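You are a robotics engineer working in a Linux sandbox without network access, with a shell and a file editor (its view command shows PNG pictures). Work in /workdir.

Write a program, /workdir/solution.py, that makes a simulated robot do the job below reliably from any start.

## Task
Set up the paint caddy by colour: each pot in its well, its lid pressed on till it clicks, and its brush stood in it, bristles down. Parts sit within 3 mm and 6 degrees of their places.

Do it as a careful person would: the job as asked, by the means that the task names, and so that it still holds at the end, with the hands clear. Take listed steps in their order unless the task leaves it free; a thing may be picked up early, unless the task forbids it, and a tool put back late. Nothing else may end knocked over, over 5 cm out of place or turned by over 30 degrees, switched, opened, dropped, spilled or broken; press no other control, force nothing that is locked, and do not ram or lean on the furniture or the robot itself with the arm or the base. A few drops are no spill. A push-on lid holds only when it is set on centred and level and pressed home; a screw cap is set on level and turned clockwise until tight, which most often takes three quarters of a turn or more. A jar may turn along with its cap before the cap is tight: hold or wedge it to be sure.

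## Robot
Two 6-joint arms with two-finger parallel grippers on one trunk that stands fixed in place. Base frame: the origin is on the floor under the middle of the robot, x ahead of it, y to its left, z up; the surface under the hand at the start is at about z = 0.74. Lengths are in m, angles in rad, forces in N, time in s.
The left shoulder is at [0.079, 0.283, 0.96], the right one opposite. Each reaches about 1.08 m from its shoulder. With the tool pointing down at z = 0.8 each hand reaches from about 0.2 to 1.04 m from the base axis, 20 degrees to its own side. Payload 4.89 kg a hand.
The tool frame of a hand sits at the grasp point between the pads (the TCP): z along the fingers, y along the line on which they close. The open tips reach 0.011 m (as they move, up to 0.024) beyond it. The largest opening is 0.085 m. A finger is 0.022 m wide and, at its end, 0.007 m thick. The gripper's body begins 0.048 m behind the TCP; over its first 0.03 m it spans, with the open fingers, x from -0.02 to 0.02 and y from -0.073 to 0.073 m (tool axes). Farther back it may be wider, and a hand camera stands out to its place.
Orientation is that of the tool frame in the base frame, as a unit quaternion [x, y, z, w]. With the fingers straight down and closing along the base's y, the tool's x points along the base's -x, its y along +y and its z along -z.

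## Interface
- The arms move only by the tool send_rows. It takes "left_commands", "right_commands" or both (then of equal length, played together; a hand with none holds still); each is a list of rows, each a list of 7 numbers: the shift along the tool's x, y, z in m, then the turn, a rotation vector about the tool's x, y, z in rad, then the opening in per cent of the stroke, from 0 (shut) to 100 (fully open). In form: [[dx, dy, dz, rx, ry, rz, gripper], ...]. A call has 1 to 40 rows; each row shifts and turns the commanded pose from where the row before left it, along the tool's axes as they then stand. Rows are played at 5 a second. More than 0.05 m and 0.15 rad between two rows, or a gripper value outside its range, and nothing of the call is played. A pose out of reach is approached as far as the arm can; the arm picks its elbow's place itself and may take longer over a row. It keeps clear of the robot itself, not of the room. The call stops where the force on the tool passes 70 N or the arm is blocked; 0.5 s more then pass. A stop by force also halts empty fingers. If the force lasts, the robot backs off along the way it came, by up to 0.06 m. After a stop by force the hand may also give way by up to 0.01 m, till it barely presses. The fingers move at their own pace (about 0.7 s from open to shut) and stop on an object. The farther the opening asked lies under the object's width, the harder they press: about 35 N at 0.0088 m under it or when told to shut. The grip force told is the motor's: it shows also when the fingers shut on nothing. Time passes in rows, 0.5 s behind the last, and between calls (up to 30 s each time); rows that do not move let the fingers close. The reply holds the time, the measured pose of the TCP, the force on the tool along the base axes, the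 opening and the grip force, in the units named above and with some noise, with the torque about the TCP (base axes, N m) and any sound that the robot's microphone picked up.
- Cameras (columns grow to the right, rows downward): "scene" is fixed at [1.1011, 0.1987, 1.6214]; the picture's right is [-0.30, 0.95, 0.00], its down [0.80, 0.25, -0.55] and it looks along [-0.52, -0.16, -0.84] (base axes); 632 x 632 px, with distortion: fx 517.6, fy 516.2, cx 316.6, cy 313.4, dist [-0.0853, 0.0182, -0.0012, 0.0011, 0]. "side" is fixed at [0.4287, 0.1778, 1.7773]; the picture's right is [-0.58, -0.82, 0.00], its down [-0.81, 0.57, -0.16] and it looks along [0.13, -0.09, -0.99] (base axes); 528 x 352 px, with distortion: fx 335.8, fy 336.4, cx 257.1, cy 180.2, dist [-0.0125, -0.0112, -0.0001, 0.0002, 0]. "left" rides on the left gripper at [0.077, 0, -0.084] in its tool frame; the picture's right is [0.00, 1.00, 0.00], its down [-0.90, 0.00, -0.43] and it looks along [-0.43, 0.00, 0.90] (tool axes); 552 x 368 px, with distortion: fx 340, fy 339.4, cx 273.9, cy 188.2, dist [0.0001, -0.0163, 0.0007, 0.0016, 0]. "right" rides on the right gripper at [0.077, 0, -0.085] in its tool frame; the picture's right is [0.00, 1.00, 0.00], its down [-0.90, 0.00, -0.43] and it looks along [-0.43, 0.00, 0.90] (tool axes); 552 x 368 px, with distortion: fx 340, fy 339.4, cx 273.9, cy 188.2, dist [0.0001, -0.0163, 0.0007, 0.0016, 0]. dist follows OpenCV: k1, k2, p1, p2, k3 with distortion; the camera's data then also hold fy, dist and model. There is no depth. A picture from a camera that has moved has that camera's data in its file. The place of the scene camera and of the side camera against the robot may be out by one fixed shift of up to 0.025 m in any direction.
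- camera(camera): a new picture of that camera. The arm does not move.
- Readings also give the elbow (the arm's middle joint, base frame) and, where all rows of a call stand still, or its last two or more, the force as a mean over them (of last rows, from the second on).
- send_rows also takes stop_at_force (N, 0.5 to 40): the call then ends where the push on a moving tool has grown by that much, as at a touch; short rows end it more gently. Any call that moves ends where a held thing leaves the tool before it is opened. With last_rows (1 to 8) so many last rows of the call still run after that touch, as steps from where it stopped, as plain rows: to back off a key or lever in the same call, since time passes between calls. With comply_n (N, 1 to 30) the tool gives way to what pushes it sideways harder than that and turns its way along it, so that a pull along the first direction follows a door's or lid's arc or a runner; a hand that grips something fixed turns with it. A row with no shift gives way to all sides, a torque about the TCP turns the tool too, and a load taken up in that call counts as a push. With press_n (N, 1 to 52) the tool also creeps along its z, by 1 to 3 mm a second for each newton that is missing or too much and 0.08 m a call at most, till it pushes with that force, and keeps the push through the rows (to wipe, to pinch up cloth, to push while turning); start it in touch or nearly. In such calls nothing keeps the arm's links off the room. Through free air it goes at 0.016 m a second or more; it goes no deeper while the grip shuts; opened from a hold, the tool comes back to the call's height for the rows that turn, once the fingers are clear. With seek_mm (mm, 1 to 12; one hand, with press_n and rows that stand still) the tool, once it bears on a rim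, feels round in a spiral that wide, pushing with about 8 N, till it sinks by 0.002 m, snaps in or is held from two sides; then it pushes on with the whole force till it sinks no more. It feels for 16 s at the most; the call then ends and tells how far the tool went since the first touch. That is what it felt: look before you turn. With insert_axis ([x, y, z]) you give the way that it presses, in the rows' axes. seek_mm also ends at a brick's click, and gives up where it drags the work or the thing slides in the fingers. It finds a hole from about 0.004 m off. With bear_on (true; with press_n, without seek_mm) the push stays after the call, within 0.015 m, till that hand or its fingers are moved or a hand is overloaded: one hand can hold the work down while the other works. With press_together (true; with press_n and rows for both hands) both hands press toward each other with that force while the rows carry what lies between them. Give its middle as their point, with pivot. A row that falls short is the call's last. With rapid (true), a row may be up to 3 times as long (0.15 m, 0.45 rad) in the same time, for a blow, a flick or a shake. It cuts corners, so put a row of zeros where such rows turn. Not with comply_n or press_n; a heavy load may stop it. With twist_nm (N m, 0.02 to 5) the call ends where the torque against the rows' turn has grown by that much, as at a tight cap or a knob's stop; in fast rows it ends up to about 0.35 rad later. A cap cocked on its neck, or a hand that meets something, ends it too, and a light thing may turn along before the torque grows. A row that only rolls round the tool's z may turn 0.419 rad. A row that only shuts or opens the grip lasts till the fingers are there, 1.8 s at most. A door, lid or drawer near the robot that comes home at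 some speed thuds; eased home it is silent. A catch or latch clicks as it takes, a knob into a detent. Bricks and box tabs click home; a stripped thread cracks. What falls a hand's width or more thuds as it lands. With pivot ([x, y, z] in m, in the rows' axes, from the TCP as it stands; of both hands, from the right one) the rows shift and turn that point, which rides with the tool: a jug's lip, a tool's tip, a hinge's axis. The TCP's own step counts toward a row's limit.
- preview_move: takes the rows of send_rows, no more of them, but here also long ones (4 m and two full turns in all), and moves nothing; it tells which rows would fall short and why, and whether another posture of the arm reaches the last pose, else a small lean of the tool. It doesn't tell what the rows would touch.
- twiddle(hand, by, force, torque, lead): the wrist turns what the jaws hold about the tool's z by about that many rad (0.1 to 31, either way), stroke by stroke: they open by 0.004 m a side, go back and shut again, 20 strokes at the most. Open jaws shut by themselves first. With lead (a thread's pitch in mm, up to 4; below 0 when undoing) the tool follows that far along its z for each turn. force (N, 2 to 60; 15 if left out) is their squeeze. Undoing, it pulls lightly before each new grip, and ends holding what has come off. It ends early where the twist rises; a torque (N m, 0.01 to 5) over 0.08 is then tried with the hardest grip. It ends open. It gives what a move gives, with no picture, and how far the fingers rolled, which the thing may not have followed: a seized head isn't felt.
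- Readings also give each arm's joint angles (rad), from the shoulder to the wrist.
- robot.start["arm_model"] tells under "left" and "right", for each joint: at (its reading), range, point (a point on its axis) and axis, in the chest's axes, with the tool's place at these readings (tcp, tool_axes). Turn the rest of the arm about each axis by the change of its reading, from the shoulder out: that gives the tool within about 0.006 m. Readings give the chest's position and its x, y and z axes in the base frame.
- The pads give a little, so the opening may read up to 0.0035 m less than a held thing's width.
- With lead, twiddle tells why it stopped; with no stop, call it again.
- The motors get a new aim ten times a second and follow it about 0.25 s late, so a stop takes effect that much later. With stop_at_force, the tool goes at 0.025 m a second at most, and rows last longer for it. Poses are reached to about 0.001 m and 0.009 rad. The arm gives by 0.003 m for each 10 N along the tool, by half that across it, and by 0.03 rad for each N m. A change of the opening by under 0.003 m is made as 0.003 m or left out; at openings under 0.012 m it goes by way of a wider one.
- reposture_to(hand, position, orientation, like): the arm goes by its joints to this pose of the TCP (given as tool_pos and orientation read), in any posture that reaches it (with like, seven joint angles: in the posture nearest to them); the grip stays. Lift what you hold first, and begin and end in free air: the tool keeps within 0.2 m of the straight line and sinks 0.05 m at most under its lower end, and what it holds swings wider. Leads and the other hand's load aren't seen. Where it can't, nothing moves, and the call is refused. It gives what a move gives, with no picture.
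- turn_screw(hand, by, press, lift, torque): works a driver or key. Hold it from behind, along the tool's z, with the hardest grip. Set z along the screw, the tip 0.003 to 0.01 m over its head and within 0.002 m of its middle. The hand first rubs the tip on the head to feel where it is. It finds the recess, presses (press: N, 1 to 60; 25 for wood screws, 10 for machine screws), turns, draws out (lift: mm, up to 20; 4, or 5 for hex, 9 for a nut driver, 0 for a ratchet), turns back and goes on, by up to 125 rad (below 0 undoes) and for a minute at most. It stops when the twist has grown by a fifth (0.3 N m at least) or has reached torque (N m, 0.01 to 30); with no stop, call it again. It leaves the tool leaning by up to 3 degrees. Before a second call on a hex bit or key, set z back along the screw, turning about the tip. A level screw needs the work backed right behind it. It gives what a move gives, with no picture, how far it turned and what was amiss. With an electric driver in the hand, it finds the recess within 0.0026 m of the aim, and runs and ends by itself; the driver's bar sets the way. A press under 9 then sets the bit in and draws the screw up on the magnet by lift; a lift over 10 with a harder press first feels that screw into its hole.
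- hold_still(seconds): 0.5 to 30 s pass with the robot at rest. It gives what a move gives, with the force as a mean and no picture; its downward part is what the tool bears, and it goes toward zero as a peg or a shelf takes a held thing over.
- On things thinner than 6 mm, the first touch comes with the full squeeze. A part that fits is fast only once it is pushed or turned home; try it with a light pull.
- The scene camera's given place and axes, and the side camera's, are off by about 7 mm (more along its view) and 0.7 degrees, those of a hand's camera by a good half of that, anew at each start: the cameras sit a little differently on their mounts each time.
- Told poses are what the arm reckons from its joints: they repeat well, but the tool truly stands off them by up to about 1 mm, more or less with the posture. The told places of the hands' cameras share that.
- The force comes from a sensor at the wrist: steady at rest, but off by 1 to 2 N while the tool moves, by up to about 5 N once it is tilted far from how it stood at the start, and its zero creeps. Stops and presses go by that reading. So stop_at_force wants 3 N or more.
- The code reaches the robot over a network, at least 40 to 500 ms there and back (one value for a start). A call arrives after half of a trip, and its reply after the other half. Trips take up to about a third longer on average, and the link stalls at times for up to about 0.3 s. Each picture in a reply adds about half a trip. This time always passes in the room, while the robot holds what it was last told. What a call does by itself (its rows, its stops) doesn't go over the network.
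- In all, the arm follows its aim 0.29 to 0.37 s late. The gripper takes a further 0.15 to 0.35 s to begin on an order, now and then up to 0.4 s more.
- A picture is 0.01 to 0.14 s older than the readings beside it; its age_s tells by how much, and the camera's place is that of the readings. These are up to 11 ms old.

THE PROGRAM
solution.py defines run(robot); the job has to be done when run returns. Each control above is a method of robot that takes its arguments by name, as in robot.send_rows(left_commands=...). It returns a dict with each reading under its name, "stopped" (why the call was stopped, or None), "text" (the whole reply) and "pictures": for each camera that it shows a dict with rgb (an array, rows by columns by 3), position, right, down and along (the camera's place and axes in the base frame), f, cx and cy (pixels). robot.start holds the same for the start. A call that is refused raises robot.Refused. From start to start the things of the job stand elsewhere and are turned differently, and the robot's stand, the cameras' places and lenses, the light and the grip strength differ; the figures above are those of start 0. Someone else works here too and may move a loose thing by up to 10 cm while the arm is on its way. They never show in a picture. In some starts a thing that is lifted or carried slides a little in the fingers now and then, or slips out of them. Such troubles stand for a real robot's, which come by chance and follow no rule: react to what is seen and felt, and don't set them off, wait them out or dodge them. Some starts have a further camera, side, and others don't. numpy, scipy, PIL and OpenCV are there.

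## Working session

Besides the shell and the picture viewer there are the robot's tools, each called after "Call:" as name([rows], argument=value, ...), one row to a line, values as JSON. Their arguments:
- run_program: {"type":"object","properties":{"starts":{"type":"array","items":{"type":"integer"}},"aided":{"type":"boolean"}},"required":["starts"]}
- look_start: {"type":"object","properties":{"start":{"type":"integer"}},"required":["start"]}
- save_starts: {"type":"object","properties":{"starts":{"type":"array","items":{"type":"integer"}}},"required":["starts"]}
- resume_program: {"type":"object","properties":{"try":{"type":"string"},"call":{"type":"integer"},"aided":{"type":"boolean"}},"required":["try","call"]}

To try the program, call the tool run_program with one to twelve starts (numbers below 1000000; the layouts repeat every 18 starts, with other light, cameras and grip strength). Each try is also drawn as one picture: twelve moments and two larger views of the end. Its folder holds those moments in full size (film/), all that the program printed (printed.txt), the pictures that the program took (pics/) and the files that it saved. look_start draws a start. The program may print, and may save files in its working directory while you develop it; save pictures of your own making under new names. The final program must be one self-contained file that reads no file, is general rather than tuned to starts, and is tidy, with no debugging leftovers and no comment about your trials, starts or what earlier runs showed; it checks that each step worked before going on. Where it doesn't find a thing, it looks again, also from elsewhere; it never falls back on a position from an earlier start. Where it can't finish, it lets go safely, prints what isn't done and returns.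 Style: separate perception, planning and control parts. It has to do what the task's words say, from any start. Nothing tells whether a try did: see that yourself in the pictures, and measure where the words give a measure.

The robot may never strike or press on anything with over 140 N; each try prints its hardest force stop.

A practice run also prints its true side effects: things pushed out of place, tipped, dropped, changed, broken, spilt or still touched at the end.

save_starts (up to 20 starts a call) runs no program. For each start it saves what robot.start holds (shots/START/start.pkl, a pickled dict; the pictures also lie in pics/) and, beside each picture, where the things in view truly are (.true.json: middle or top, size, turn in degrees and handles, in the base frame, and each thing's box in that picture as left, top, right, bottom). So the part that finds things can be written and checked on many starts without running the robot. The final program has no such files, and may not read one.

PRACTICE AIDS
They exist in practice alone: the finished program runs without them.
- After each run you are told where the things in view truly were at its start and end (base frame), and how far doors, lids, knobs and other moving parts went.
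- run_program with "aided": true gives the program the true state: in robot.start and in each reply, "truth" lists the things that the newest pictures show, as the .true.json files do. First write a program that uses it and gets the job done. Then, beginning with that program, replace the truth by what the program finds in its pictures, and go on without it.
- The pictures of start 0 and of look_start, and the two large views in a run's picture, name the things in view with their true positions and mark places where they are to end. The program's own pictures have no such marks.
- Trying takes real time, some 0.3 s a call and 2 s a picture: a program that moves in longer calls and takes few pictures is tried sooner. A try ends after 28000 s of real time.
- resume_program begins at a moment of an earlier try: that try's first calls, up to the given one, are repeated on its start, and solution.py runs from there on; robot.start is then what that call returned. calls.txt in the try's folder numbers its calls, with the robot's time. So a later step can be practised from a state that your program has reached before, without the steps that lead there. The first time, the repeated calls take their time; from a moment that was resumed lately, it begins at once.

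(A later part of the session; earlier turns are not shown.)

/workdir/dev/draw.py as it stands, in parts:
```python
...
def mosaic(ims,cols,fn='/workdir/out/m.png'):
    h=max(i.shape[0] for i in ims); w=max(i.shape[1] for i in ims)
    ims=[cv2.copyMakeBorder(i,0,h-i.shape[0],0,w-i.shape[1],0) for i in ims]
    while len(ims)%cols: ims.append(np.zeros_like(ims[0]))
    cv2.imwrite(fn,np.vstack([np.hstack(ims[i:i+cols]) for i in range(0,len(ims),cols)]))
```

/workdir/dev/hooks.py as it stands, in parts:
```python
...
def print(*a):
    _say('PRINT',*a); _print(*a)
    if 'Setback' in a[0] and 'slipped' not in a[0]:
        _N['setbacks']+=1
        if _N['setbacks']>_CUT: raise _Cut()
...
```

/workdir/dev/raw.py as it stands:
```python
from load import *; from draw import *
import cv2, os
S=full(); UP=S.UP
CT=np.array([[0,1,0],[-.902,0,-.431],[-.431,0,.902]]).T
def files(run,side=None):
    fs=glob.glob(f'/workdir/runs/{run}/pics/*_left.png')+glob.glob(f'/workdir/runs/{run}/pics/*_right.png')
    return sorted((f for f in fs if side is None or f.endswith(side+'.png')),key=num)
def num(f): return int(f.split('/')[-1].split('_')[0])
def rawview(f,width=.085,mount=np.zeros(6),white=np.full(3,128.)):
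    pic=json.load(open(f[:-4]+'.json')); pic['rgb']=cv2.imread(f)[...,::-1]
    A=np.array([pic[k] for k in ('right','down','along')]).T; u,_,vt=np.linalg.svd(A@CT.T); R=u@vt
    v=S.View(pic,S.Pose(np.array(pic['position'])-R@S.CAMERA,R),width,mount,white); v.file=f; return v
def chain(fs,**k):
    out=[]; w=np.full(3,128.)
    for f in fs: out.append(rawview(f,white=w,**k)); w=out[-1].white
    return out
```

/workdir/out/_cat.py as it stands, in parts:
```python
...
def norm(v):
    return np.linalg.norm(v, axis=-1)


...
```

```bash
cd /workdir/dev; cat > meas.py <<'E'
import numpy as np
# start: caddy x y yaw | pot xy, brush xy for red yellow blue orange green (mm); lids were at their pots' xy
T='''216 611 0 -90 648 88 648 89 648 -1 648 0 649 -87 650 -88 574 45 575 44 573 -44 573 -43
217 652 43 -80 673 137 674 136 688 49 688 49 704 -36 703 -36 607 80 607 79 622 -7 622 -8
218 761 19 -6 677 66 677 66 766 56 765 56 854 46 853 46 715 -14 714 -14 802 -23 802 -23
219 667 -66 -170 761 -88 760 -88 674 -103 674 -104 587 -118 587 -118 704 -21 704 -21 618 -36 617 -35
220 582 133 -78 600 228 599 227 619 141 620 141 638 56 638 56 536 169 536 169 555 82 555 82
221 655 -39 83 607 -120 607 -121 619 -34 620 -34 630 53 630 53 687 -87 687 -87 699 -1 699 -1
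222 721 35 -93 763 121 763 122 758 34 757 34 754 -56 754 -57 685 81 684 82 681 -8 681 -8
223 618 47 -6 535 94 536 94 623 84 623 83 710 73 711 74 570 14 572 14 658 4 658 3
224 683 143 180 771 106 772 106 683 107 682 108 595 107 595 108 727 182 727 182 638 182 637 181
225 696 18 -15 621 78 621 77 707 54 706 54 792 30 791 31 643 -6 643 -6 729 -30 728 -30
226 768 34 -92 809 120 808 119 806 32 806 31 801 -56 801 -58 733 79 732 80 728 -10 727 -10
227 715 31 178 802 -10 801 -10 714 -5 713 -6 626 -1 625 -1 761 68 760 67 673 72 672 72
228 730 41 6 639 69 640 69 727 78 726 78 815 87 814 86 690 -1 690 0 778 8 778 8
229 701 -78 -90 738 10 737 10 738 -77 739 -77 739 -167 738 -167 663 -34 663 -33 664 -123 664 -124
230 846 99 -18 774 162 774 162 857 134 856 133 942 108 942 108 793 77 793 78 876 49 877 48
231 715 -100 158 784 -166 784 -166 703 -134 702 -134 619 -102 619 -101 771 -81 770 -81 689 -49 689 -50
232 624 123 -87 656 213 656 214 661 125 661 124 667 37 668 37 585 164 584 164 590 76 589 76
233 673 -74 -4 588 -30 588 -30 677 -37 677 -37 764 -44 763 -44 627 -108 627 -107 714 -115 714 -115'''
W=np.array([(-88,37.5),(0,37.5),(88,37.5),(-44,-37.5),(44,-37.5)])
for l in T.splitlines():
    s,x,y,a,*r=map(float,l.split()); r=np.reshape(r,(5,2,2)); a=np.radians(a)
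    w=[x,y]+W@np.array([[np.cos(a),np.sin(a)],[-np.sin(a),np.cos(a)]]); n=lambda v:np.linalg.norm(v,axis=-1).max()
    print(int(s),'pot/lid-well %.1f  brush-well %.1f  brush-lid %.1f'%(n(r[:,0]-w),n(r[:,1]-w),n(r[:,1]-r[:,0])))
E
python meas.py; python - <<'E'
from raw import *
ims=[]
for r in sorted(os.listdir('/workdir/runs')):
    if r.startswith(('029','030')):
        f=files(r)[-2]; im=cv2.imread(f); im=(255*(im/255.)**.7).astype(np.uint8); im=cv2.resize(im,None,fx=.6,fy=.6,interpolation=cv2.INTER_AREA)
        cv2.putText(im,r[9:],(4,18),0,.6,(0,0,0),2); ims.append(im)
mosaic(ims,6)
E
```

```text
216 pot/lid-well 1.1  brush-well 1.5  brush-lid 1.4
217 pot/lid-well 1.2  brush-well 1.7  brush-lid 1.4
218 pot/lid-well 1.9  brush-well 1.2  brush-lid 1.0
219 pot/lid-well 1.1  brush-well 1.7  brush-lid 1.4
220 pot/lid-well 1.6  brush-well 1.6  brush-lid 1.4
221 pot/lid-well 1.8  brush-well 2.3  brush-lid 1.0
222 pot/lid-well 1.2  brush-well 2.2  brush-lid 1.4
223 pot/lid-well 2.2  brush-well 2.1  brush-lid 2.0
224 pot/lid-well 1.8  brush-well 2.7  brush-lid 1.4
225 pot/lid-well 1.9  brush-well 1.2  brush-lid 1.4
226 pot/lid-well 1.7  brush-well 3.1  brush-lid 2.0
227 pot/lid-well 2.4  brush-well 2.5  brush-lid 1.4
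228 pot/lid-well 1.5  brush-well 1.5  brush-lid 1.4
229 pot/lid-well 1.1  brush-well 2.1  brush-lid 1.0
230 pot/lid-well 0.9  brush-well 2.3  brush-lid 1.4
231 pot/lid-well 2.3  brush-well 2.3  brush-lid 1.0
232 pot/lid-well 1.6  brush-well 1.9  brush-lid 1.0
233 pot/lid-well 1.4  brush-well 1.4  brush-lid 1.0
```

View /workdir/out/m.png

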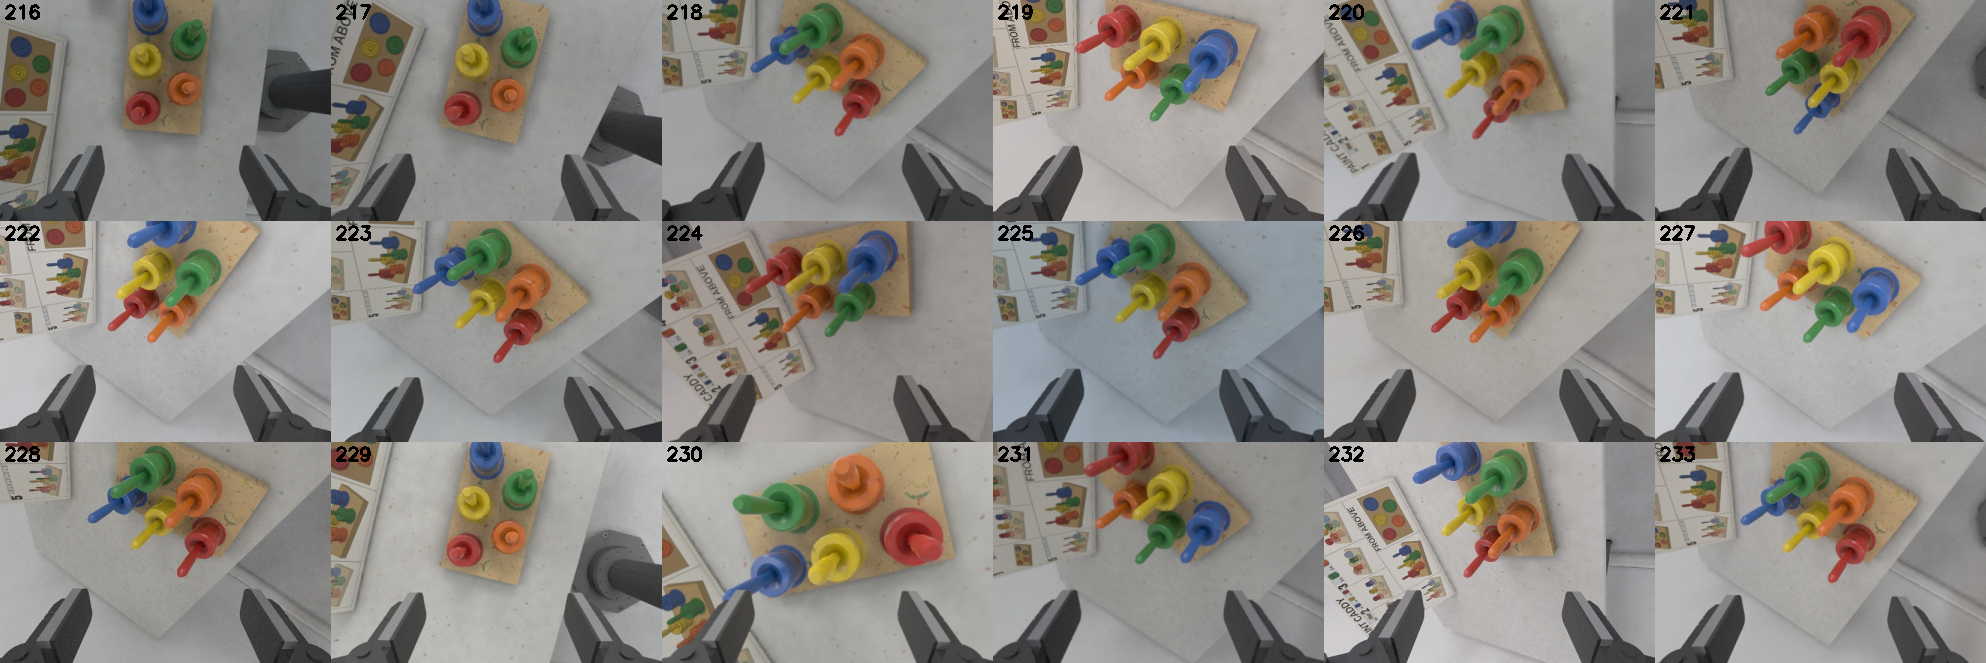

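```bash
cd /workdir && md5sum solution.py && wc -l solution.py && python3 -m py_compile solution.py && echo compiled && grep -nE "truth|open\(|pickle|imwrite|\.save\(|np\.load" solution.py | head
```

```text
8df09820b00e819d0c81a9affbb8ad6c  solution.py
2152 solution.py
compiled
```

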